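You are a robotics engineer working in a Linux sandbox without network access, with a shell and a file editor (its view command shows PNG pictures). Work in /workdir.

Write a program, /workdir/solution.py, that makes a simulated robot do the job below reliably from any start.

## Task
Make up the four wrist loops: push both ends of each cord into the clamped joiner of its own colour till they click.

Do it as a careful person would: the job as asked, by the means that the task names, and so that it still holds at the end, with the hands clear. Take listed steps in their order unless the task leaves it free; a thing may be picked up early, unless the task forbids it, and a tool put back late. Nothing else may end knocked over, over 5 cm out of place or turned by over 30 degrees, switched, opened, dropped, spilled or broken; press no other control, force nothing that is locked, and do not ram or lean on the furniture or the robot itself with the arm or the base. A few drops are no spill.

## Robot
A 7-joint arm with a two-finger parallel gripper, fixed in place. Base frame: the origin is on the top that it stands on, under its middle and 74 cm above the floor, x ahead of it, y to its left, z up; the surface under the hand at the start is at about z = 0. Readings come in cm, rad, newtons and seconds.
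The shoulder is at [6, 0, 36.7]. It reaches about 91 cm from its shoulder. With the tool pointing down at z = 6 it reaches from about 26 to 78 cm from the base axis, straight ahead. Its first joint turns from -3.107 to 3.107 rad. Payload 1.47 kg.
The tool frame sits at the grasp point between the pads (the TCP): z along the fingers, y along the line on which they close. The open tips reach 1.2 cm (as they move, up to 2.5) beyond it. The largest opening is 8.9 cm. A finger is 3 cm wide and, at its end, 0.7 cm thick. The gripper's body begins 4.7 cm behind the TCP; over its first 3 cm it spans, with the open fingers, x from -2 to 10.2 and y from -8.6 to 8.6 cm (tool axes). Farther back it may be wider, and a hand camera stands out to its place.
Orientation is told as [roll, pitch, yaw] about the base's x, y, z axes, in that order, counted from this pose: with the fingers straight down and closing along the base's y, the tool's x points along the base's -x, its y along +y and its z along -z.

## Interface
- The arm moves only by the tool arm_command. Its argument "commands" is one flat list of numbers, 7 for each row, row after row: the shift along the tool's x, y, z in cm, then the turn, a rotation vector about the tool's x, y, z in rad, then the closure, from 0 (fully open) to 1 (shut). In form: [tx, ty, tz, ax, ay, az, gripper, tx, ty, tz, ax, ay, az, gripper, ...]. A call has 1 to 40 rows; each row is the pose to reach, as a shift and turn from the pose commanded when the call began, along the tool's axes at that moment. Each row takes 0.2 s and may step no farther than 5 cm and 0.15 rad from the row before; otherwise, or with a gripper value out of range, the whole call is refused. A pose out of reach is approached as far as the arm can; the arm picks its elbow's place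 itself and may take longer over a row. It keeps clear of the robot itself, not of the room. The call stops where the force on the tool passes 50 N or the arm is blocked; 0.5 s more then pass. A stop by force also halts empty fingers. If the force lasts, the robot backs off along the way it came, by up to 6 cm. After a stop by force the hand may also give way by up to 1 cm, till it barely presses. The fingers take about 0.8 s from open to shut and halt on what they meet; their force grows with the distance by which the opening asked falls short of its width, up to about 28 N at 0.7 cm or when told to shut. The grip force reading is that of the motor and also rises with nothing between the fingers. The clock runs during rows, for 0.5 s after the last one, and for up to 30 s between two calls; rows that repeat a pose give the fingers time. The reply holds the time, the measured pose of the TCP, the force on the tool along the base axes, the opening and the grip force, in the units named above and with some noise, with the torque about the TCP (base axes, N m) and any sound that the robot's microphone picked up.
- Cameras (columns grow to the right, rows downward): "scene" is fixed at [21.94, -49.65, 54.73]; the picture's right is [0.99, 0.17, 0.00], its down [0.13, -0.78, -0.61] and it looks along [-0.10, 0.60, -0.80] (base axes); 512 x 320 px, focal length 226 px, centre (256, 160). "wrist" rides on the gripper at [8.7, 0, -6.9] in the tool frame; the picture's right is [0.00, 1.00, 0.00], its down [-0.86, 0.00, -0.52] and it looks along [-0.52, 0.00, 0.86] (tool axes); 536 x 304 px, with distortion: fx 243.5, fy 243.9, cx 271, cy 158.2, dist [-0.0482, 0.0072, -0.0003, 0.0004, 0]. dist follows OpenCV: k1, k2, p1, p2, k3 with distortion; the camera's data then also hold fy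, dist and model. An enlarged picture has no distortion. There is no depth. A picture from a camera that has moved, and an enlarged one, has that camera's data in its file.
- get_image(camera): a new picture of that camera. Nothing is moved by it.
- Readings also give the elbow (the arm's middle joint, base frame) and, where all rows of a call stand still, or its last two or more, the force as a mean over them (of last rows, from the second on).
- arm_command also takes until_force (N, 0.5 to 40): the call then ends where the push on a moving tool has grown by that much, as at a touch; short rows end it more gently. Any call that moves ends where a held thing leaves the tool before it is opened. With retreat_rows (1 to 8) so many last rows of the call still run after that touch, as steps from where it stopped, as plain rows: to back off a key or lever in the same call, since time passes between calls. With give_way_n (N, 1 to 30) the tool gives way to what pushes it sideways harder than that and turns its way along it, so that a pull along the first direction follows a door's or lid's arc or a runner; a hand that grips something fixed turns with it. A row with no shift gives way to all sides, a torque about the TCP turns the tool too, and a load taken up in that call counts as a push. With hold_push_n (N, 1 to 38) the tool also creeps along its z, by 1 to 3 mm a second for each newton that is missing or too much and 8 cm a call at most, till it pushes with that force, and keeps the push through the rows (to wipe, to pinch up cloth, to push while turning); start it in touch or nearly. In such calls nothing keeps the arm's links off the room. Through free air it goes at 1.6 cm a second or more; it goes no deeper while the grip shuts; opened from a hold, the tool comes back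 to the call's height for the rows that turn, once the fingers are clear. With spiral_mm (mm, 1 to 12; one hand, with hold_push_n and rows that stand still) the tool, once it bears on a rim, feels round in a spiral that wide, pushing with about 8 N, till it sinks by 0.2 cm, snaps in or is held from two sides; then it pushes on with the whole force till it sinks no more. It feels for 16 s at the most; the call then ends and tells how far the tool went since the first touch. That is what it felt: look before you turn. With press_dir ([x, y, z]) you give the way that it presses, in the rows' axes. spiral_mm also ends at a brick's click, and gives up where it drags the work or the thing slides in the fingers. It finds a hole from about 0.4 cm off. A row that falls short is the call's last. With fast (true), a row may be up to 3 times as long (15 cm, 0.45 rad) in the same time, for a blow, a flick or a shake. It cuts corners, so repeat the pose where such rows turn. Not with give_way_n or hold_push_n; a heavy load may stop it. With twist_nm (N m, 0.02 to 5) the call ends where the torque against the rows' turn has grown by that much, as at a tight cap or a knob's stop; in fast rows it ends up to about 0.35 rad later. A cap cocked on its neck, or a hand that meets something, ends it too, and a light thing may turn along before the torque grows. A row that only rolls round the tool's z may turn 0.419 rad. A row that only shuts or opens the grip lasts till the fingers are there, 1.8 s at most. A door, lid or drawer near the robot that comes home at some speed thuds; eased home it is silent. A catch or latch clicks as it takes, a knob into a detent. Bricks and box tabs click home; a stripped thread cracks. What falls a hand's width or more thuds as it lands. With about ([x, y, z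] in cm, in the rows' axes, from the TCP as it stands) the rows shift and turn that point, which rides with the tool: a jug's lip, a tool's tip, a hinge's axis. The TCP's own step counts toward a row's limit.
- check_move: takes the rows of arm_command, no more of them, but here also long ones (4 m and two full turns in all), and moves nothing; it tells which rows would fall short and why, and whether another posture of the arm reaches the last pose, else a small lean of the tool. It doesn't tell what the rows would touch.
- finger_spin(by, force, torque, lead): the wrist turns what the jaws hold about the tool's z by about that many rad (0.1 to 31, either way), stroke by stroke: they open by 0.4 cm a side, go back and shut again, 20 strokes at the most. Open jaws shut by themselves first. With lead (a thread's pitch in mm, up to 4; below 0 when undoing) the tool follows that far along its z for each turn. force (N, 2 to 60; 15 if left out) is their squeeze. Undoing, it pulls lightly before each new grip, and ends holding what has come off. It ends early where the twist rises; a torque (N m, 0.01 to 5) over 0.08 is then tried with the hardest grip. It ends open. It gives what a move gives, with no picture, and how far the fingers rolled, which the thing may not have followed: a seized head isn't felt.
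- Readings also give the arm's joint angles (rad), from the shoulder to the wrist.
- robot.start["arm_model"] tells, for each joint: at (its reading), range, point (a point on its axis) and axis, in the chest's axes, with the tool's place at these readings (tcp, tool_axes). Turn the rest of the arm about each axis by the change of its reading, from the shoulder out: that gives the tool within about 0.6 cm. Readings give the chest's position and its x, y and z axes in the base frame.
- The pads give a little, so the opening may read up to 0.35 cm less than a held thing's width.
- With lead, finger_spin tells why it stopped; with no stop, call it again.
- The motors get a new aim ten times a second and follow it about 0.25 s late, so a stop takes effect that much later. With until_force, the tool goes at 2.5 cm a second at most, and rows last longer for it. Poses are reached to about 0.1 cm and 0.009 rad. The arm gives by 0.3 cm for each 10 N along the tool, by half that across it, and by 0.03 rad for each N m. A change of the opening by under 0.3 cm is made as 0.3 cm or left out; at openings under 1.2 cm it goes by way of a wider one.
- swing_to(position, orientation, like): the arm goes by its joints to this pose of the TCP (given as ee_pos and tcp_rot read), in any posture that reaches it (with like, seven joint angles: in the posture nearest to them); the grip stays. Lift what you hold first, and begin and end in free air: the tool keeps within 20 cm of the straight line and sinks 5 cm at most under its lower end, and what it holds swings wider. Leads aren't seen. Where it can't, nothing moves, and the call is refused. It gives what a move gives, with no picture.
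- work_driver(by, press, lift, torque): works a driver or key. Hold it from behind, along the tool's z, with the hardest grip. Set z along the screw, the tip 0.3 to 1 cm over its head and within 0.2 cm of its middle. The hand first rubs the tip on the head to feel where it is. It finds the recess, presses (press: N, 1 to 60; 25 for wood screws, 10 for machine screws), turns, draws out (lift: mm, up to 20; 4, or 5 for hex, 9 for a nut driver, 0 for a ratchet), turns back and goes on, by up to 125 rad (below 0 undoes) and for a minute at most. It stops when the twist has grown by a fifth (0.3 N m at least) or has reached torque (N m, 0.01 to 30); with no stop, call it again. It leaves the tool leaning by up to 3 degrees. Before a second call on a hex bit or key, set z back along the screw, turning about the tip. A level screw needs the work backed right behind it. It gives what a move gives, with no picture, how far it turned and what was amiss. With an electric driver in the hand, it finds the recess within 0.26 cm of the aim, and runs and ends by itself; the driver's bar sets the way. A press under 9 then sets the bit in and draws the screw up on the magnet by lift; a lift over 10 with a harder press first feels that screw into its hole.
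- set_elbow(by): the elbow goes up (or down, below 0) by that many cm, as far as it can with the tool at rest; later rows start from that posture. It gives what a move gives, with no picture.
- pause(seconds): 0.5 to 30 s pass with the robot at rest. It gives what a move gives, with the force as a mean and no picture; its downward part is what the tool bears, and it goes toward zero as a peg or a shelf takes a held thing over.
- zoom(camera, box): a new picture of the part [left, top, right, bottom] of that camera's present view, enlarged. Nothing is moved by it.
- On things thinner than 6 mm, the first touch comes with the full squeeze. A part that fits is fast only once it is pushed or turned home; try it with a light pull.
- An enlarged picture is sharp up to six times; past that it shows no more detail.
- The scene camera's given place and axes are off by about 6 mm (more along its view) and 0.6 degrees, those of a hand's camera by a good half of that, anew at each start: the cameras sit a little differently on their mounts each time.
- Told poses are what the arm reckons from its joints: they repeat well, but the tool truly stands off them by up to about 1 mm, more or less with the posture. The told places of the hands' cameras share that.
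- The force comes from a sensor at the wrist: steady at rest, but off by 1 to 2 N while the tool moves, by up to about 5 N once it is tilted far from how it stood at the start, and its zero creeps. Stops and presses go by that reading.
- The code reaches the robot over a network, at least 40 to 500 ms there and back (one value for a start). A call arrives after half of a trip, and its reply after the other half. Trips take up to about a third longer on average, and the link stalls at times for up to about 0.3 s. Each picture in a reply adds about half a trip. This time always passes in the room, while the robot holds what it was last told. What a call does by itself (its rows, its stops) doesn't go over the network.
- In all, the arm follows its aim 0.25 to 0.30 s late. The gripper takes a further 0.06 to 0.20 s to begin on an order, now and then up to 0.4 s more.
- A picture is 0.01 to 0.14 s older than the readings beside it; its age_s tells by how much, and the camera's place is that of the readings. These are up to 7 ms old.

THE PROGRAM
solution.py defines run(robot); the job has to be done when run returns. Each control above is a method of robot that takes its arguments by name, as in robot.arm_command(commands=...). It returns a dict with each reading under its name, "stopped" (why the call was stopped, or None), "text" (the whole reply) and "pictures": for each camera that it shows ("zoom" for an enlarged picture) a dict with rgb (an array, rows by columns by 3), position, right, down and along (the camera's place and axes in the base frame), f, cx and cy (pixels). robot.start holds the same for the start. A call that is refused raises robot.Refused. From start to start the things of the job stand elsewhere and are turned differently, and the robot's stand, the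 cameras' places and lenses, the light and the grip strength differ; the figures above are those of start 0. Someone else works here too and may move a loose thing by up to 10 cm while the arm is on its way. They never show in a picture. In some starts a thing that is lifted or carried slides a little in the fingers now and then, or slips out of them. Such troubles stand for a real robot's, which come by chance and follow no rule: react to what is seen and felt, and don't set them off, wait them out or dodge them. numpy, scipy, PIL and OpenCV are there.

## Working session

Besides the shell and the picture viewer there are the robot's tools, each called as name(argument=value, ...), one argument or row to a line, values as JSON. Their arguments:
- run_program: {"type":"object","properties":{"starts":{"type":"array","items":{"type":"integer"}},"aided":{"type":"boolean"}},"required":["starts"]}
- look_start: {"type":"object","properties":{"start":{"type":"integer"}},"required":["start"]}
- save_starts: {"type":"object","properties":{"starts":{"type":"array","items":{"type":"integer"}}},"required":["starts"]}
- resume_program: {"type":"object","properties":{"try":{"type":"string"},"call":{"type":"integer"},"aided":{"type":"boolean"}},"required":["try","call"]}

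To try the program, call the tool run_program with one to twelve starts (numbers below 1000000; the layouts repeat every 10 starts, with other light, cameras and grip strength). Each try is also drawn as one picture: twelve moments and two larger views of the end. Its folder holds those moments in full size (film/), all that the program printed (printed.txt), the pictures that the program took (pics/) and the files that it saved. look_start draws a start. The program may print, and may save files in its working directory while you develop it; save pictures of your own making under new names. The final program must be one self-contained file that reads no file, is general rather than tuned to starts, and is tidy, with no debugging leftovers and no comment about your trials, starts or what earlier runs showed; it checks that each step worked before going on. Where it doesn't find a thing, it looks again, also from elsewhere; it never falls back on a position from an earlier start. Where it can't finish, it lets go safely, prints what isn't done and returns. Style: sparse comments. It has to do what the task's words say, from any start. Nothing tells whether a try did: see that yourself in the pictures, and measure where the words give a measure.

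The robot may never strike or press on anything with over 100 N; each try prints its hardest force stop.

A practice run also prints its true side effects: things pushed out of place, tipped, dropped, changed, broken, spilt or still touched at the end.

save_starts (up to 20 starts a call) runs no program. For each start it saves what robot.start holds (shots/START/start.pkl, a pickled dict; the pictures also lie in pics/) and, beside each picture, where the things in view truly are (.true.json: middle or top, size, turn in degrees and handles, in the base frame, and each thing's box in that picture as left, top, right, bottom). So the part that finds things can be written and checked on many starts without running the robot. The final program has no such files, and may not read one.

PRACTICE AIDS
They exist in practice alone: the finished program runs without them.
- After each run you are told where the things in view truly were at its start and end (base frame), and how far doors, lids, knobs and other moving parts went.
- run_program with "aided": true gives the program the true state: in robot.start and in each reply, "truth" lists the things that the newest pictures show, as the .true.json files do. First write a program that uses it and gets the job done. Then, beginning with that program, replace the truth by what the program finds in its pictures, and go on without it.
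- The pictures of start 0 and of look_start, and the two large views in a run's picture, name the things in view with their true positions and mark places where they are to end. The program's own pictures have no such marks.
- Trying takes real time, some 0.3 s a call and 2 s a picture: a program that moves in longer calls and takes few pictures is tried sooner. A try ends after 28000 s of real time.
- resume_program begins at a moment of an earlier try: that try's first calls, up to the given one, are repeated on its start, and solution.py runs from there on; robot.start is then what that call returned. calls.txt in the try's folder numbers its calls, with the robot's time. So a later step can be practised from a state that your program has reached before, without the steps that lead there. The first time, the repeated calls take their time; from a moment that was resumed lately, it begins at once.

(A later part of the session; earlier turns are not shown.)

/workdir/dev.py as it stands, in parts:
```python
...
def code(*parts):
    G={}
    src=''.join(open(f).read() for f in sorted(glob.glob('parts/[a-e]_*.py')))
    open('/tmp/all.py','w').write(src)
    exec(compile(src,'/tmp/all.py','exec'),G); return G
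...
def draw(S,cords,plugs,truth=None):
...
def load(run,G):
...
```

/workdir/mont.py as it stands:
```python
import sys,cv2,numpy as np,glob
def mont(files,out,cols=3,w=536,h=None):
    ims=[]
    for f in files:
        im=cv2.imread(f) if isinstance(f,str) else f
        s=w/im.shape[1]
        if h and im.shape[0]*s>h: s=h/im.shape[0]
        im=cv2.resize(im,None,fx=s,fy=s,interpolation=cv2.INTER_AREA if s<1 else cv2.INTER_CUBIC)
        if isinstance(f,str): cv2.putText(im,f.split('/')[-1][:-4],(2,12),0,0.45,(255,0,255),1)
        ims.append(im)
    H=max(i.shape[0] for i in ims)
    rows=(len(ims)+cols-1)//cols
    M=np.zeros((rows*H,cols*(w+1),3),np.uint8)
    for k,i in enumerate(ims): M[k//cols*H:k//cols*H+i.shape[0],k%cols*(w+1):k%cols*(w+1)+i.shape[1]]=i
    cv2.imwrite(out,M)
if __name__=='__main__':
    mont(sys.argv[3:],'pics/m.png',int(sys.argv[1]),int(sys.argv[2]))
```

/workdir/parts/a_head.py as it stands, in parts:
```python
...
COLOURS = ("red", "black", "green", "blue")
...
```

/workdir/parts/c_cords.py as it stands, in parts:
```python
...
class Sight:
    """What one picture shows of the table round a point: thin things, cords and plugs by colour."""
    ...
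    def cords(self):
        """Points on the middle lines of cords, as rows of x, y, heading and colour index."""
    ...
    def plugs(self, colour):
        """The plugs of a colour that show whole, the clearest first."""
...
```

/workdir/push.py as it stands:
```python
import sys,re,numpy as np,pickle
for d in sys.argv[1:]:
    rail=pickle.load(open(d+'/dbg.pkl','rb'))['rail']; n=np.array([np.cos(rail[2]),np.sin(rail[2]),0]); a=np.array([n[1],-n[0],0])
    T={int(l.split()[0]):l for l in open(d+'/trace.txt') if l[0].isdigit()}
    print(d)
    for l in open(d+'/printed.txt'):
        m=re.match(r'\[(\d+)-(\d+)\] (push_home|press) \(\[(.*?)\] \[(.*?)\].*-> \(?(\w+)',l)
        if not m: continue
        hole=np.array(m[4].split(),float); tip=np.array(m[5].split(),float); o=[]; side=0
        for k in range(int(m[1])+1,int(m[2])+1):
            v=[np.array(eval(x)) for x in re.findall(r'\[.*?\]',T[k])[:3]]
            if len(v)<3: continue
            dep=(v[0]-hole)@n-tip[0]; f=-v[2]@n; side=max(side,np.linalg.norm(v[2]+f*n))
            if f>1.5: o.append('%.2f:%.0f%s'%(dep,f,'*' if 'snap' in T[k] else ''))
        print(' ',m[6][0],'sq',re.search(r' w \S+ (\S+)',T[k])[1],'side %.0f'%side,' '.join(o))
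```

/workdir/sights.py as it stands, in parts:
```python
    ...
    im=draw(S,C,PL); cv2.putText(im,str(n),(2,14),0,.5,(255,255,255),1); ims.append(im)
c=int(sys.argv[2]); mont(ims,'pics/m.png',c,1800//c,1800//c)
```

```bash
cd /workdir; for s in 30 31 32; do echo "##### $s"; grep -v "survey\|line_up\|carry.*True\|drag_goal" runs/018_start$s/printed.txt | cut -c1-150 | head -48; done
```

```text
##### 30
== red seated [] plugs (Plug(53.90 -13.82 107) Plug(49.72 -15.10 107)) pts 160 t 52.2
[51-61] grip_plug (red Plug(49.72 -15.10 107)) -> [-1.06  0.    2.21] 
[63-64] check_grip ([-1.06  0.    2.21]) -> [-2.81  0.01  2.21] ([ 0.04  0.01 -0.  ] 0.019 0.008)
[70-82] press ([29.86 -3.02  2.93] [-2.81  0.01  2.21]) -> (True 1.003) 
[84-88] find_again (red [ 48.6  -14.57   0.  ]) -> None 
== red seated [-1] plugs (Plug(45.93 -13.96 24)) pts 61 t 109.6
[90-100] grip_plug (red Plug(45.93 -13.96 24)) -> [-1.17 -0.    2.17] 
[103-104] check_grip ([-1.17 -0.    2.17]) -> [-2.92 -0.01  2.17] ([-0.06 -0.01  0.  ] 0.028 0.008)
[110-123] press ([32.43 -2.91  2.93] [-2.92 -0.01  2.17]) -> (True 1.111) 
== blue seated [] plugs (Plug(21.19 -5.08 90) Plug(16.79 -5.06 90)) pts 154 t 165.0
[133-140] pinch (blue [ 17.26 -20.24   0.  ] 1.988 0.000) -> True 
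[129-148] drag (blue) -> [ 45.86 -22.33   0.  ] 
[148-175] find_again (blue [ 45.86 -22.33   0.  ]) -> None 
== blue seated [] plugs (Plug(40.67 -19.85 169) Plug(42.78 -18.55 140)) pts 146 t 241.4
[177-184] pinch (blue [ 55.89 -23.05   0.  ] 2.536 0.000) -> True 
[175-189] drag (blue) -> [ 45.35 -23.42   0.  ] 
[189-195] find_again (blue [ 45.35 -23.42   0.  ]) -> None 
== blue seated [] plugs (Plug(31.86 -12.85 314) Plug(34.25 -13.49 138)) pts 153 t 272.2
[198-205] pinch (blue [ 42.85 -24.82   0.  ] 2.713 0.000) -> True 
[195-210] drag (blue) -> [ 52.27 -23.38   0.  ] 
[210-246] find_again (blue [ 52.27 -23.38   0.  ]) -> None 
== black seated [] plugs (Plug(13.58 -20.52 79) Plug(9.27 -19.68 79)) pts 126 t 337.0
[250-260] grip_plug (black Plug(13.58 -20.52 79)) -> [-1.05 -0.    2.18] 
[265-266] check_grip ([-1.05 -0.    2.18]) -> [-2.8  -0.02  2.18] ([ 0.06 -0.02  0.  ] -0.019 0.021)
[272-285] press ([40.11 -2.58  2.93] [-2.8  -0.02  2.18]) -> (True 1.073) 
[287-293] find_again (black [ 22.44 -18.34   0.  ]) -> None 
== black seated [1] plugs (Plug(26.40 -24.59 198)) pts 33 t 417.6
[297-304] grip_plug (black Plug(26.40 -24.59 198)) -> [-1.09  0.    2.26] 
[308-309] check_grip ([-1.09  0.    2.26]) -> [-2.84 -0.01  2.26] ([-0.08 -0.01 -0.  ] 0.002 0.022)
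[312-323] press ([37.46 -2.69  2.93] [-2.84 -0.01  2.26]) -> (True 1.046) 
== green seated [] plugs (Plug(80.58 -4.84 90) Plug(76.15 -4.99 91)) pts 148 t 474.4
[331-340] grip_plug (green Plug(76.15 -4.99 91)) -> [-1.12 -0.    2.19] 
[343-344] check_grip ([-1.12 -0.    2.19]) -> [-2.87  0.01  2.19] ([-0.05  0.01 -0.  ] -0.001 0.011)
[350-365] press ([45.06 -2.36  2.93] [-2.87  0.01  2.19]) -> (True 1.084) 
[367-370] find_again (green [ 63.04 -10.81   0.  ]) -> None 
== green seated [-1] plugs (Plug(59.69 -13.10 29)) pts 125 t 542.6
[373-381] grip_plug (green Plug(59.69 -13.10 29)) -> [-1.07  0.    2.22] 
[384-385] check_grip ([-1.07  0.    2.22]) -> [-2.82  0.    2.22] ([-0.22  0.   -0.  ] -0.006 0.013)
[388-402] press ([47.63 -2.25  2.93] [-2.82  0.    2.22]) -> (True 0.991) 
== blue seated [] plugs (Plug(39.88 -18.02 163) Plug(42.73 -17.48 166)) pts 127 t 595.6
[410-417] pinch (blue [ 55.68 -22.9    0.  ] 0.091 0.000) -> True 
[407-422] drag (blue) -> [ 45.31 -23.34   0.  ] 
[422-429] find_again (blue [ 45.31 -23.34   0.  ]) -> None 
== blue seated [] plugs (Plug(31.79 -13.21 142) Plug(28.43 -14.15 137)) pts 129 t 630.3
[433-440] pinch (blue [ 39.41 -23.14   0.  ] 2.772 0.000) -> True 
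[429-445] drag (blue) -> [ 51.41 -23.     0.  ] 
[445-449] find_again (blue [ 51.41 -23.     0.  ]) -> None 
== blue seated [] plugs (Plug(41.63 -20.48 173) Plug(58.93 -23.84 346)) pts 82 t 664.5
##### 31
== red seated [] plugs (Plug(52.12 -21.10 87) Plug(47.52 -21.05 88)) pts 151 t 51.2
[50-60] grip_plug (red Plug(47.52 -21.05 88)) -> [-1.09 -0.    2.22] 
[63-64] check_grip ([-1.09 -0.    2.22]) -> [-2.84 -0.02  2.22] ([-0.09 -0.02  0.  ] 0.030 0.009)
[70-82] press ([27.7  -7.26  3.02] [-2.84 -0.02  2.22]) -> (True 1.150) 
[84-87] find_again (red [ 44.46 -21.17   0.  ]) -> None 
== red seated [-1] plugs (Plug(41.84 -20.74 13)) pts 145 t 106.1
[90-100] grip_plug (red Plug(41.84 -20.74 13)) -> [-1.15 -0.    2.21] 
[103-104] check_grip ([-1.15 -0.    2.21]) -> [-2.9  -0.04  2.21] ([-0.23 -0.04 -0.  ] 0.023 0.010)
[107-114] press ([30.3  -7.54  3.02] [-2.9  -0.04  2.21]) -> (False 0.168) 
[118-122] find_again (red [ 29.26 -16.5    0.  ]) -> None 
== red seated [-1] plugs (Plug(33.14 -11.63 56)) pts 124 t 157.2
[124-134] grip_plug (red Plug(33.14 -11.63 56)) -> [-1.15 -0.    2.21] 
[136-137] check_grip ([-1.15 -0.    2.21]) -> [-2.9  -0.04  2.21] ([ 0.06 -0.04 -0.  ] 0.014 0.009)
[140-154] press ([30.29 -7.54  3.02] [-2.9  -0.04  2.21]) -> (True 1.299) 
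== blue seated [] plugs (Plug(20.15 -5.17 92) Plug(15.75 -5.46 93)) pts 140 t 206.7
[163-170] pinch (blue [ 16.8  -19.94   0.  ] 1.923 0.000) -> True 
[160-176] drag (blue) -> [ 41.66 -28.12   0.  ] 
[176-206] find_again (blue [ 41.66 -28.12   0.  ]) -> None 
== blue seated [] plugs (Plug(37.55 -24.52 155)) pts 101 t 276.7
[210-211] grip_plug (blue Plug(37.55 -24.52 155)) -> None 
[211-243] find_again (blue [ 38.56 -24.99   0.  ]) -> None 
== blue seated [] plugs (Plug(37.50 -24.50 156)) pts 111 t 322.2
[247-248] grip_plug (blue Plug(37.50 -24.50 156)) -> None 
[248-262] find_again (blue [ 38.51 -24.99   0.  ]) -> None 
== black seated [] plugs (Plug(39.32 -24.90 148) Plug(10.32 -19.88 102)) pts 225 t 344.3
[265-266] grip_plug (black Plug(39.32 -24.90 148)) -> None 
[266-300] find_again (black [ 40.27 -25.49   0.  ]) -> None 
== black seated [] plugs (Plug(5.97 -20.80 101) Plug(10.28 -19.89 101)) pts 243 t 382.1
[304-314] grip_plug (black Plug(10.28 -19.89 101)) -> [-1.12 -0.    2.22] 
[318-319] check_grip ([-1.12 -0.    2.22]) -> [-2.87 -0.04  2.22] ([-0.21 -0.04 -0.  ] -0.027 0.029)
[322-334] press ([35.31 -8.08  3.02] [-2.87 -0.04  2.22]) -> (True 0.982) 
[336-342] find_again (black [ 18.04 -21.35   0.  ]) -> None 
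== black seated [-1] plugs (Plug(18.31 -27.49 188)) pts 33 t 453.1
[346-356] grip_plug (black Plug(18.31 -27.49 188)) -> [-1.1   0.    2.21] 
[360-361] check_grip ([-1.1   0.    2.21]) -> [-2.85 -0.    2.21] ([-0.19 -0.   -0.  ] -0.019 0.039)
[367-381] press ([37.84 -8.35  3.02] [-2.85 -0.    2.21]) -> (True 1.158) 
== green seated [] plugs (Plug(67.61 -25.77 96) Plug(71.99 -25.59 95)) pts 120 t 516.0
[389-399] grip_plug (green Plug(67.61 -25.77 96)) -> [-1.09  0.    2.11] 
[402-403] check_grip ([-1.09  0.    2.11]) -> [-2.84 -0.06  2.11] ([-0.12 -0.06  0.  ] -0.004 0.015)
[406-420] press ([42.8  -8.89  3.02] [-2.84 -0.06  2.11]) -> (True 1.057) 
[422-425] find_again (green [ 59.51 -24.47   0.  ]) -> None 
== green seated [-1] plugs (Plug(57.91 -23.46 12)) pts 115 t 577.8
[429-439] grip_plug (green Plug(57.91 -23.46 12)) -> [-1.04  0.    2.22] 
[442-443] check_grip ([-1.04  0.    2.22]) -> [-2.79 -0.03  2.22] ([-0.16 -0.03 -0.  ] -0.032 0.017)
[449-461] press ([45.39 -9.17  3.02] [-2.79 -0.03  2.22]) -> (True 1.049) 
== blue seated [] plugs () pts 49 t 632.6
[469-476] pinch (blue [ 47.41 -33.77   0.  ] 2.063 0.000) -> True 
[466-481] drag (blue) -> [ 49.32 -31.53   0.  ] 
##### 32
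== blue seated [] plugs (Plug(31.35 -9.46 103) Plug(35.73 -9.03 282)) pts 90 t 61.7
[64-67] grip_plug (blue Plug(35.73 -9.03 282)) -> None 
[67-81] find_again (blue [ 39.93 -10.29   0.  ]) -> None 
== blue seated [] plugs (Plug(31.29 -9.36 102) Plug(35.65 -8.52 102)) pts 103 t 99.2
[84-94] grip_plug (blue Plug(35.65 -8.52 102)) -> [-1.06  0.    2.21] 
[97-98] check_grip ([-1.06  0.    2.21]) -> [-2.81  0.05  2.21] ([ 0.02  0.05 -0.  ] 0.033 0.009)
[103-120] press ([56.4  -1.61  2.96] [-2.81  0.05  2.21]) -> (True 1.092) 
[122-140] find_again (blue [ 39.58 -11.47   0.  ]) -> None 
== blue seated [1] plugs (Plug(42.37 -12.55 154)) pts 19 t 179.0
[143-150] grip_plug (blue Plug(42.37 -12.55 154)) -> [-1.12 -0.    2.22] 
[153-154] check_grip ([-1.12 -0.    2.22]) -> [-2.87  0.06  2.22] ([-0.09  0.06  0.  ] 0.026 0.010)
[160-173] press ([53.81 -1.79  2.96] [-2.87  0.06  2.22]) -> (True 1.149) 
== red seated [] plugs (Plug(64.77 -7.13 58) Plug(68.40 -9.42 54)) pts 160 t 233.1
[180-187] grip_plug (red Plug(64.77 -7.13 58)) -> [-1.12 -0.    2.22] 
[191-192] check_grip ([-1.12 -0.    2.22]) -> [-2.87  0.06  2.22] ([-0.05  0.06 -0.  ] 0.021 0.010)
[198-210] press ([31.04 -3.33  2.96] [-2.87  0.06  2.22]) -> (True 1.042) 
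[212-215] find_again (red [ 49.9  -13.53   0.  ]) -> None 
== red seated [-1] plugs (Plug(46.58 -22.70 352)) pts 130 t 301.1
[219-220] grip_plug (red Plug(46.58 -22.70 352)) -> None 
[220-224] find_again (red [ 45.48 -22.54   0.  ]) -> None 
== red seated [-1] plugs (Plug(46.80 -22.85 350)) pts 97 t 312.7
[227-237] grip_plug (red Plug(46.80 -22.85 350)) -> [-1.07 -0.    2.21] 
[240-241] check_grip ([-1.07 -0.    2.21]) -> None ([-0.34  0.07 -0.  ] 0.021 0.014)
[245-248] find_again (red [ 34.29 -12.13   0.  ]) -> None 
== red seated [-1] plugs (Plug(37.11 -7.06 65)) pts 152 t 351.9
[250-257] grip_plug (red Plug(37.11 -7.06 65)) -> [-1.1   0.    2.25] 
[259-260] check_grip ([-1.1   0.    2.25]) -> [-2.85  0.06  2.25] ([-0.14  0.06 -0.  ] 0.014 0.011)
[266-279] press ([33.63 -3.16  2.96] [-2.85  0.06  2.25]) -> (True 1.105) 
== black seated [] plugs (Plug(15.06 -17.07 63)) pts 287 t 402.5
[288-289] pinch (black [58.98 -5.24  0.  ] 1.506 0.000) -> False 
[285-289] drag (black) -> [58.98 -5.24  0.  ] 
[289-323] find_again (black [58.98 -5.24  0.  ]) -> None 
== black seated [] plugs (Plug(14.98 -17.02 60) Plug(11.14 -14.98 61)) pts 279 t 440.0
[326-327] pinch (black [ 57.81 -15.95   0.  ] 1.663 0.000) -> False 
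[323-327] drag (black) -> [ 57.81 -15.95   0.  ] 
[327-362] find_again (black [ 57.81 -15.95   0.  ]) -> None 
== black seated [] plugs (Plug(15.02 -16.93 61) Plug(11.13 -14.92 62)) pts 268 t 481.6
[366-367] pinch (black [ 57.27 -13.63   0.  ] 1.853 0.000) -> False 
[362-367] drag (black) -> [ 57.27 -13.63   0.  ] 
[367-396] find_again (black [ 57.27 -13.63   0.  ]) -> None 
== green seated [] plugs (Plug(74.90 0.72 93) Plug(79.26 1.11 94)) pts 143 t 517.8
[399-409] grip_plug (green Plug(74.90 0.72 93)) -> [-1.09 -0.    2.22] 
[413-414] check_grip ([-1.09 -0.    2.22]) -> [-2.84  0.07  2.22] ([-0.09  0.07 -0.  ] -0.011 0.016)
[417-429] press ([46.2  -2.3   2.96] [-2.84  0.07  2.22]) -> (True 1.005) 
[431-442] find_again (green [63.29 -7.86  0.  ]) -> None 
== green seated [-1] plugs (Plug(62.27 -21.62 353)) pts 145 t 598.4
[445-446] grip_plug (green Plug(62.27 -21.62 353)) -> None 
[446-450] find_again (green [ 61.18 -21.49   0.  ]) -> None 
```

View /workdir/runs/018_start30/film.png

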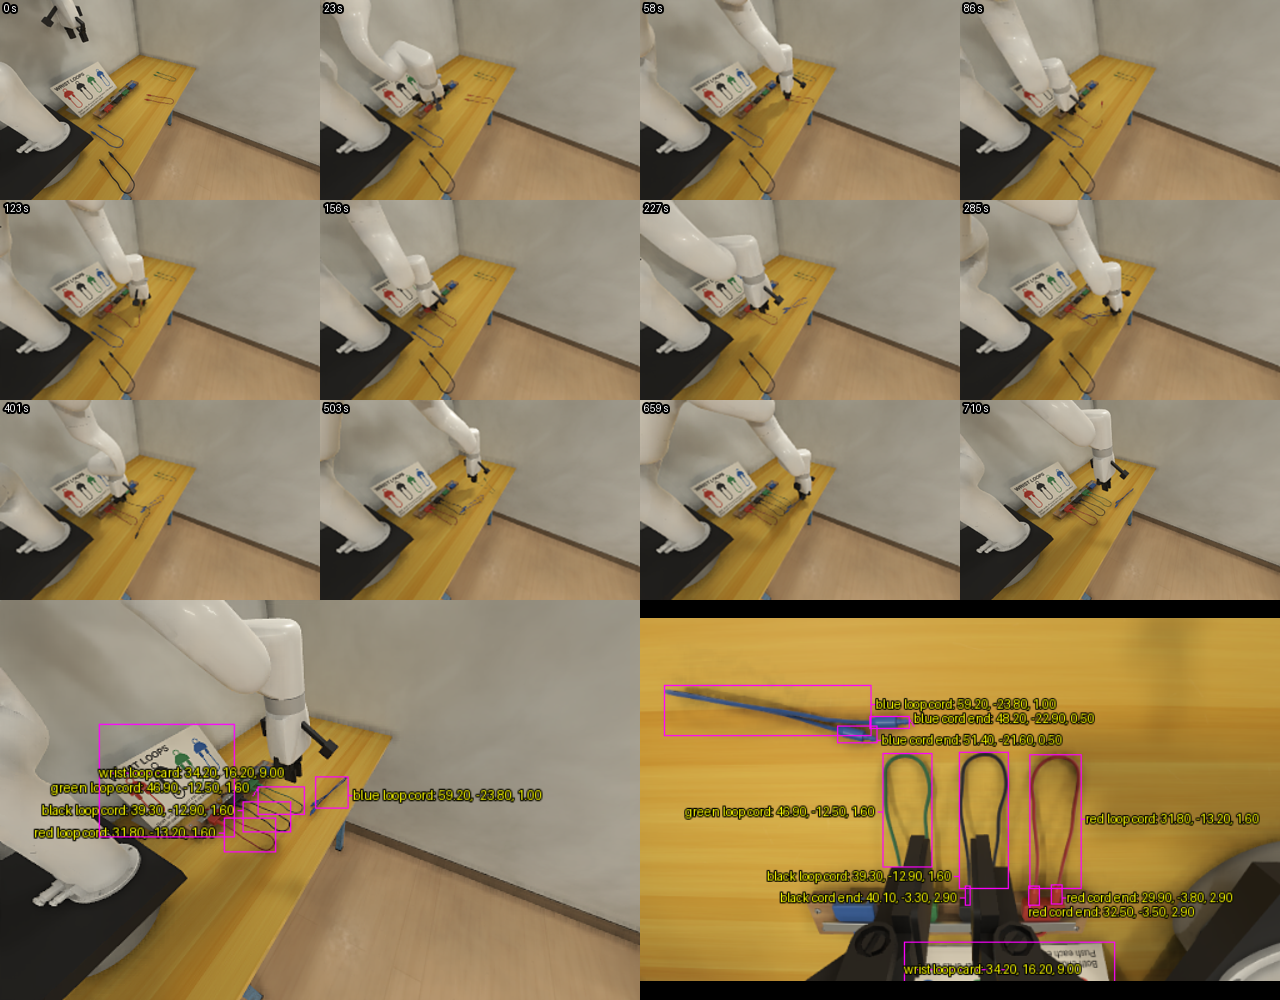

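```bash
cd /workdir && for s in 34 35 36; do echo "##### $s"; grep -v "survey\|line_up\|carry.*True\|drag_goal\|check_grip.*-> \[\|press.*True" runs/018_start$s/printed.txt | cut -c1-130 | head -34; done
```

```text
##### 34
== blue seated [] plugs (Plug(10.46 -59.90 216) Plug(8.03 -56.25 215)) pts 46 t 58.1
[58-68] grip_plug (blue Plug(10.46 -59.90 216)) -> [-1.07  0.    2.24] 
[91-129] find_again (blue [ 14.92 -39.61   0.  ]) -> None 
== blue seated [-1] plugs () pts 44 t 179.9
[132-139] pinch (blue [ 21.47 -29.67   0.  ] 3.049 0.000) -> True 
[129-144] drag (blue) -> [ 16.11 -33.11   0.  ] 
[144-186] find_again (blue [ 16.11 -33.11   0.  ]) -> None 
== blue seated [-1] plugs () pts 18 t 257.8
[189-196] pinch (blue [ 20.65 -33.75   0.  ] 1.115 0.000) -> True 
[186-202] drag (blue) -> [ 14.34 -35.02   0.  ] 
[202-238] find_again (blue [ 14.34 -35.02   0.  ]) -> None 
== blue seated [-1] plugs () pts 48 t 326.5
[238-238] drag (blue) -> None 
[238-276] find_again (blue [  7.43 -24.48   0.  ]) -> None 
== red seated [] plugs (Plug(25.82 -25.49 190) Plug(24.95 -21.29 189)) pts 97 t 369.6
[279-289] grip_plug (red Plug(25.82 -25.49 190)) -> [-1.05 -0.    2.21] 
[312-315] find_again (red [ 24.08 -29.76   0.  ]) -> None 
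== red seated [-1] plugs (Plug(22.91 -31.95 99)) pts 36 t 432.3
[318-325] grip_plug (red Plug(22.91 -31.95 99)) -> [-1.1   0.    2.21] 
== black seated [] plugs (Plug(5.32 -72.20 162) Plug(6.74 -68.04 162)) pts 170 t 495.7
[361-371] grip_plug (black Plug(6.74 -68.04 162)) -> [-1.07 -0.    2.23] 
[397-406] find_again (black [ 14.38 -54.26   0.  ]) -> None 
== black seated [1] plugs (Plug(28.99 -52.21 285)) pts 141 t 582.0
[410-417] pinch (black [ 21.78 -35.16   0.  ] 0.398 0.000) -> True 
[406-422] drag (black) -> [ 18.72 -33.15   0.  ] 
[422-435] find_again (black [ 18.72 -33.15   0.  ]) -> None 
== black seated [1] plugs (Plug(22.69 -48.78 273)) pts 124 t 625.4
[438-445] pinch (black [ 23.92 -33.35   0.  ] 1.886 0.000) -> True 
[435-451] drag (black) -> [ 19.24 -32.67   0.  ] 
[451-458] find_again (black [ 19.24 -32.67   0.  ]) -> None 
== black seated [1] plugs (Plug(22.16 -46.10 269)) pts 147 t 661.5
[462-469] pinch (black [ 22.04 -40.87   0.  ] 1.601 0.000) -> True 
[458-474] drag (black) -> [ 24.74 -30.08   0.  ] 
[474-478] find_again (black [ 24.74 -30.08   0.  ]) -> None 
##### 35
== blue seated [] plugs (Plug(30.11 -23.78 114) Plug(25.88 -25.40 113)) pts 129 t 70.6
[53-60] grip_plug (blue Plug(30.11 -23.78 114)) -> [-1.09  0.    2.21] 
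[82-86] find_again (blue [ 36.98 -23.37   0.  ]) -> None 
== blue seated [1] plugs (Plug(39.08 -22.77 177)) pts 101 t 140.7
[89-99] grip_plug (blue Plug(39.08 -22.77 177)) -> [-1.14 -0.    2.18] 
== black seated [] plugs (Plug(17.83 -8.44 86) Plug(22.23 -8.68 86)) pts 150 t 212.7
[136-143] pinch (black [ 16.88 -23.17   0.  ] 1.769 0.000) -> True 
[131-149] drag (black) -> [ 42.72 -26.24   0.  ] 
[149-184] find_again (black [ 42.72 -26.24   0.  ]) -> None 
== black seated [] plugs () pts 171 t 309.9
[188-195] pinch (black [ 47.81 -30.32   0.  ] 2.755 0.000) -> True 
[184-200] drag (black) -> [ 34.56 -27.69   0.  ] 
[200-235] find_again (black [ 34.56 -27.69   0.  ]) -> None 
== black seated [] plugs () pts 161 t 393.1
[238-245] pinch (black [ 32.02 -23.25   0.  ] 2.827 0.000) -> True 
[235-251] drag (black) -> [ 46.53 -26.23   0.  ] 
[251-288] find_again (black [ 46.53 -26.23   0.  ]) -> None 
== green seated [] plugs (Plug(73.85 -15.09 62) Plug(77.70 -17.10 63)) pts 168 t 481.1
[290-300] grip_plug (green Plug(73.85 -15.09 62)) -> [-1.11 -0.    2.2 ] 
[326-335] find_again (green [ 63.02 -18.51   0.  ]) -> None 
== green seated [-1] plugs (Plug(60.67 -30.96 339)) pts 152 t 568.3
[338-345] pinch (green [ 50.72 -27.51   0.  ] 2.900 0.000) -> True 
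[335-350] drag (green) -> [ 61.33 -17.2    0.  ] 
[350-354] find_again (green [ 61.33 -17.2    0.  ]) -> None 
== green seated [-1] plugs (Plug(64.28 -9.43 51)) pts 150 t 613.3
[356-363] grip_plug (green Plug(64.28 -9.43 51)) -> [-1.04 -0.    2.21] 
== red seated [] plugs (Plug(71.18 -0.10 127) Plug(67.79 -2.85 126)) pts 188 t 685.4
[398-408] grip_plug (red Plug(71.18 -0.10 127)) -> [-1.01 -0.    2.22] 
[432-436] find_again (red [ 46.35 -12.72   0.  ]) -> None 
== red seated [1] plugs (Plug(38.69 -10.58 29)) pts 74 t 776.1
[438-439] grip_plug (red Plug(38.69 -10.58 29)) -> None 
[439-442] find_again (red [ 37.71 -11.12   0.  ]) -> None 
== red seated [1] plugs (Plug(38.42 -10.72 29)) pts 131 t 784.1
[444-445] grip_plug (red Plug(38.42 -10.72 29)) -> None 
##### 36
== blue seated [] plugs (Plug(24.11 -16.83 67) Plug(20.06 -15.10 67)) pts 121 t 52.0
[68-75] grip_plug (blue Plug(24.11 -16.83 67)) -> [-1.11 -0.    2.23] 
[102-105] find_again (blue [ 33.04 -13.46   0.  ]) -> None 
== blue seated [1] plugs (Plug(35.69 -13.78 176)) pts 16 t 113.6
[109-119] grip_plug (blue Plug(35.69 -13.78 176)) -> [-1.06  0.    2.23] 
== red seated [] plugs (Plug(61.19 7.76 102) Plug(56.93 6.76 101)) pts 149 t 169.2
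[148-158] grip_plug (red Plug(56.93 6.76 101)) -> [-1.05 -0.    2.2 ] 
[166-198] press ([23.96 -1.1   2.9 ] [-2.8   0.02  2.2 ]) -> (False 0.505) 
[198-203] rear_push ([23.96 -1.1   2.9 ] [-2.8   0.02  2.2 ]) -> False 
[207-214] find_again (red [25.36 -9.99  0.  ]) -> None 
== red seated [] plugs (Plug(40.36 -18.28 15) Plug(24.13 -6.63 94)) pts 157 t 276.3
[216-226] grip_plug (red Plug(24.13 -6.63 94)) -> [-1.12 -0.    2.22] 
[249-252] find_again (red [ 40.36 -18.28   0.  ]) -> None 
== red seated [-1] plugs (Plug(40.08 -17.11 4)) pts 146 t 321.4
[255-265] grip_plug (red Plug(40.08 -17.11 4)) -> [-1.06 -0.    2.22] 
== black seated [] plugs (Plug(8.45 -17.25 105) Plug(4.25 -18.58 105)) pts 258 t 374.6
[295-303] grip_plug (black Plug(4.25 -18.58 105)) -> [-1.15 -0.    2.2 ] 
[330-339] find_again (black [ 18.03 -15.93   0.  ]) -> None 
== black seated [-1] plugs (Plug(27.10 -19.40 226)) pts 138 t 446.1
[341-348] pinch (black [ 32.03 -14.23   0.  ] 0.825 0.000) -> True 
[339-353] drag (black) -> [38.67 -7.73  0.  ] 
[353-356] find_again (black [38.67 -7.73  0.  ]) -> None 
== black seated [-1] plugs (Plug(31.90 -14.00 227)) pts 184 t 472.8
[363-373] grip_plug (black Plug(31.90 -14.00 227)) -> [-1.08  0.    2.25] 
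== green seated [] plugs (Plug(64.01 -0.12 121) Plug(67.57 2.05 123)) pts 164 t 529.0
[403-463] drag (green) -> None 
[463-469] find_again (green [40.3   1.37  0.  ]) -> None 
== green seated [] plugs (Plug(67.57 1.91 122) Plug(64.01 -0.34 121)) pts 165 t 537.8
[473-533] drag (green) -> None 
[533-539] find_again (green [40.3   1.37  0.  ]) -> None 
== green seated [] plugs (Plug(67.58 1.91 122) Plug(64.01 -0.34 121)) pts 164 t 546.2
[543-603] drag (green) -> None 
[603-609] find_again (green [40.3   1.37  0.  ]) -> None 
== green seated [] plugs (Plug(63.97 -0.18 121) Plug(67.52 2.02 122)) pts 121 t 554.7
```

```bash
cd /workdir && for s in 37 38 39; do echo "##### $s"; grep -v "survey\|line_up\|carry.*True\|drag_goal\|check_grip.*-> \[\|press.*True" runs/018_start$s/printed.txt | cut -c1-130 | head -14; done; python3 push.py runs/018_start3[0158] | cut -c1-200
```

```text
##### 37
== red seated [] plugs (Plug(62.67 -19.87 118) Plug(58.79 -21.89 118)) pts 112 t 75.2
[56-63] grip_plug (red Plug(58.79 -21.89 118)) -> [-1.13 -0.    2.21] 
[83-86] find_again (red [ 49.13 -18.49   0.  ]) -> None 
== red seated [-1] plugs (Plug(47.12 -16.16 13)) pts 140 t 137.9
[89-90] grip_plug (red Plug(47.12 -16.16 13)) -> None 
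[90-100] find_again (red [ 46.06 -16.41   0.  ]) -> None 
== red seated [-1] plugs (Plug(47.09 -16.16 14)) pts 146 t 156.1
[102-103] grip_plug (red Plug(47.09 -16.16 14)) -> None 
[103-113] find_again (red [ 46.03 -16.43   0.  ]) -> None 
== red seated [-1] plugs (Plug(47.09 -16.19 14)) pts 141 t 172.6
[115-116] grip_plug (red Plug(47.09 -16.19 14)) -> None 
[116-127] find_again (red [ 46.01 -16.47   0.  ]) -> None 
== blue seated [] plugs (Plug(15.50 -1.02 123) Plug(19.21 1.40 123)) pts 121 t 190.3
[130-137] pinch (blue [ 25.11 -13.87   0.  ] 1.124 0.000) -> True 
##### 38
== red seated [] plugs (Plug(64.38 3.12 59)) pts 135 t 50.3
[53-63] grip_plug (red Plug(64.38 3.12 59)) -> [-1.07 -0.    2.21] 
[84-88] find_again (red [43.01 -7.29  0.  ]) -> None 
== red seated [1] plugs (Plug(35.26 -5.42 30)) pts 111 t 116.8
[90-100] grip_plug (red Plug(35.26 -5.42 30)) -> [-1.11 -0.    2.25] 
[103-104] check_grip ([-1.11 -0.    2.25]) -> None ([ 0.09 -0.02  0.  ] 0.138 0.047)
[108-111] find_again (red [26.26 -9.75  0.  ]) -> None 
== red seated [1] plugs (Plug(33.01 -5.75 64)) pts 142 t 149.2
[113-120] grip_plug (red Plug(33.01 -5.75 64)) -> [-1.09  0.    2.21] 
== blue seated [] plugs (Plug(25.61 -21.89 68) Plug(21.44 -20.36 69)) pts 94 t 194.8
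[147-157] grip_plug (blue Plug(25.61 -21.89 68)) -> [-1.04  0.    2.22] 
[185-191] find_again (blue [ 33.9 -17.7   0. ]) -> None 
== blue seated [1] plugs (Plug(37.84 -21.56 197)) pts 36 t 265.0
[195-205] grip_plug (blue Plug(37.84 -21.56 197)) -> [-1.06 -0.    2.16] 
##### 39
== red seated [] plugs (Plug(56.86 1.67 127) Plug(53.33 -0.91 127)) pts 176 t 72.8
[53-63] grip_plug (red Plug(53.33 -0.91 127)) -> [-1.13  0.    2.21] 
[84-88] find_again (red [50.18 -2.21  0.  ]) -> None 
== red seated [-1] plugs (Plug(47.41 -3.65 42)) pts 65 t 145.4
[90-91] grip_plug (red Plug(47.41 -3.65 42)) -> None 
[91-94] find_again (red [46.57 -4.4   0.  ]) -> None 
== red seated [-1] plugs (Plug(47.52 -3.57 42)) pts 86 t 153.5
[96-97] grip_plug (red Plug(47.52 -3.57 42)) -> None 
[97-100] find_again (red [46.71 -4.34  0.  ]) -> None 
== red seated [-1] plugs (Plug(47.46 -3.63 42)) pts 80 t 161.4
[102-103] grip_plug (red Plug(47.46 -3.63 42)) -> None 
[103-106] find_again (red [46.64 -4.38  0.  ]) -> None 
== blue seated [] plugs (Plug(39.84 -16.50 72) Plug(35.65 -15.20 73)) pts 79 t 169.3
[109-110] grip_plug (blue Plug(39.84 -16.50 72)) -> None 
runs/018_start30
  T sq 27.7 side 4 0.26:3 0.27:7 0.40:10 0.55:9 0.63:13 0.67:16 0.71:20 0.99:18*
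  T sq 28.1 side 3 0.21:3 0.34:5 0.45:5 0.54:9 0.57:11 0.65:15 0.70:17 0.98:15 1.12:15*
  T sq 28.2 side 3 0.24:2 0.34:4 0.39:6 0.56:5 0.61:8 0.65:10 0.75:12 0.93:12 1.06:12* 1.07:2
  T sq 28.3 side 3 0.29:2 0.41:3 0.51:4 0.59:6 0.68:8 0.82:9 1.04:9* 1.04:2
  T sq 27.7 side 2 0.16:3 0.19:5 0.26:7 0.44:7 0.47:9 0.51:11 0.55:13 0.59:15 0.64:18 0.66:20 1.07:17*
  T sq 27.6 side 2 0.03:2 0.09:4 0.14:6 0.34:6 0.36:8 0.41:11 0.44:13 0.49:14 0.53:16 0.58:19 0.98:16* 0.98:2
runs/018_start31
  T sq 27.2 side 3 0.31:5 0.41:5 0.57:6 0.62:10 0.70:12 0.95:11 1.14:10*
  F sq 27.6 side 5 0.16:3 0.18:8 0.18:12
  T sq 27.7 side 7 0.37:2 0.41:6 0.53:7 0.54:11 0.76:11 0.80:13 0.87:17 1.13:16 1.29:15*
  T sq 27.8 side 3 0.35:3 0.49:3 0.58:6 0.62:7 0.70:9 0.94:9 0.98:9*
  T sq 27.3 side 3 0.17:2 0.25:5 0.34:6 0.53:7 0.56:10 0.62:12 0.67:15 0.70:17 0.75:19 1.15:15*
  T sq 28.1 side 2 0.22:2 0.32:4 0.34:5 0.51:6 0.56:9 0.58:10 0.64:13 0.67:15 0.71:17 1.06:14*
  T sq 27.1 side 1 0.29:3 0.50:3 0.55:4 0.64:6 0.72:8 0.88:9 1.06:9*
runs/018_start35
  T sq 28.0 side 1 0.11:2 0.15:4 0.38:4 0.42:5 0.48:7 0.53:8 0.57:9 0.61:11 1.00:9*
  T sq 28.1 side 3 0.12:3 0.13:4 0.24:5 0.48:5 0.50:7 0.57:8 0.65:10 0.69:11 0.85:11 1.01:11*
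  T sq 27.8 side 2 0.06:2 0.10:4 0.16:7 0.24:8 0.37:9 0.40:10 0.45:13 0.48:15 0.53:18 0.56:19 0.59:21 0.79:22 1.22:19*
  T sq 27.5 side 3 0.03:2 0.07:4 0.12:6 0.16:8 0.26:9 0.44:9 0.48:12 0.49:14 0.52:16 0.55:18 0.59:20 0.65:23 0.75:23 0.90:24 1.34:19*
  T sq 28.2 side 2 0.15:4 0.34:3 0.40:5 0.52:8 0.71:9 0.86:9*
  T sq 27.9 side 3 0.14:6 0.15:9 0.29:10 0.51:10 0.55:13 0.59:17 0.66:21 0.78:22 0.91:23 1.08:23 1.49:17*
runs/018_start38
  T sq 27.6 side 4 0.21:2 0.27:5 0.48:5 0.56:8 0.68:10 0.82:11 0.95:11*
  T sq 28.3 side 3 0.25:2 0.32:5 0.41:7 0.57:7 0.65:10 0.70:12 0.75:15 1.00:13 1.19:12*
  T sq 27.7 side 2 0.18:2 0.27:4 0.29:6 0.39:7 0.53:7 0.55:9 0.57:12 0.62:13 0.64:15 0.69:17 0.73:19 1.13:16*
  T sq 28.5 side 3 0.21:3 0.25:4 0.37:6 0.55:5 0.56:7 0.61:9 0.73:11 0.75:12 1.15:9*
  T sq 28.2 side 2 0.26:3 0.43:4 0.54:5 0.61:8 0.70:9 0.86:9 1.03:9* 1.03:2
  T sq 27.9 side 1 0.22:2 0.43:3 0.53:5 0.60:7 0.68:9 0.84:10 0.99:10* 0.99:2
  T sq 27.5 side 1 0.14:2 0.27:4 0.35:5 0.40:8 0.58:8 0.60:10 0.68:13 0.72:15 0.74:18 0.79:20 1.22:16* 1.22:5
  T sq 28.2 side 3 0.29:2 0.33:4 0.48:6 0.48:8 0.56:10 0.60:11 0.66:14 0.70:16 0.76:17 0.77:21 0.78:24 0.94:25 1.35:20* 1.36:2
```

```bash
cd /workdir && cat > sv.py <<'EOF'
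# usage: sv.py COLS run:n run:n ...
from dev import *
G=code(); globals().update(G)
ims=[]; DD={}
for a in sys.argv[2:]:
    r,n=a.split(':'); n=int(n); r=glob.glob('runs/*'+r)[-1][5:] if not r.startswith('0') else r
    if r not in DD: DD={r:load(r,G)}
    D=DD[r]; n=max(k for k,*_ in D['sights'] if k<=n)
    v=D['views'][n]; S=Sight(v,D['rail'],*v.args); C=S.cords(); PL=[(k,p) for k,c in enumerate(COLOURS) for p in S.plugs(c)]
    print(r,n,v.who[1],[(COLOURS[k],*np.round(p.middle[:2],2).tolist(),round(np.degrees(p.yaw)),np.round(p.info,3).tolist()) for k,p in PL])
    im=draw(S,C,PL); cv2.putText(im,r[-2:]+':'+str(n),(2,14),0,.5,(255,255,255),1); ims.append(im)
c=int(sys.argv[1]); mont(ims,'pics/m.png',c,1800//c,1800//c)
EOF
python3 sv.py 4 start37:90 start37:86 start37:206 start39:91 start39:110 start35:439 start32:220 start32:446 start32:67 start31:211 start31:266 start32:289; python3 -c "
import pickle;S=pickle.load(open('shots/0/start.pkl','rb'));print(S['arm_model'])"
```

```text
018_start37 90 grip_plug []
018_start37 86 look_at [('red', 47.12, -16.16, 13, [16.442, 0.016])]
018_start37 204 grip_plug [('blue', 60.17, -21.27, 237, [18.0, 0.009])]
018_start39 91 grip_plug []
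018_start39 110 grip_plug []
018_start35 439 grip_plug []
018_start32 220 grip_plug []
018_start32 446 grip_plug [('green', 62.23, -21.57, 353, [18.0, 0.008])]
018_start32 65 grip_plug [('blue', 35.75, -8.49, 102, [17.814, 0.005]), ('blue', 31.46, -9.5, 102, [17.86, 0.021])]
018_start31 211 grip_plug []
018_start31 266 grip_plug []
018_start32 289 pinch []
{'at': [-0.79203, -0.1782, 0.12008, 2.41763, 0.02915, 0.89989, 2.45009], 'range': [[-3.05433, 3.05433], [-2.02458, 2.05949], [-3.05433, 3.05433], [-0.05236, 3.15905], [-3.05433, 3.05433], [-1.65806, 3.10669], [-3.05433, 3.05433]], 'point': [[6.0, 0.0, 0.0], [6.0, 0.0, 0.0], [2.35, 3.7, 28.84], [6.4, 0.49, 29.76], [30.94, -19.52, 14.57], [30.94, -19.52, 14.57], [36.81, -24.36, 4.88]], 'axis': [[0.0, 0.0, 1.0], [0.7118, 0.7024, 0.0], [-0.1245, 0.1262, 0.9842], [0.6238, 0.7813, -0.0212], [0.6043, -0.4994, -0.6208], [0.638, 0.77, 0.0016], [0.0019, 0.0006, -1.0]], 'slides': [False, False, False, False, False, False, False], 'tcp': [36.84, -24.35, -10.1], 'tool_axes': [[-1.0, 0.0004, -0.0019], [0.0004, 1.0, 0.0006], [0.0019, 0.0006, -1.0]]}
```

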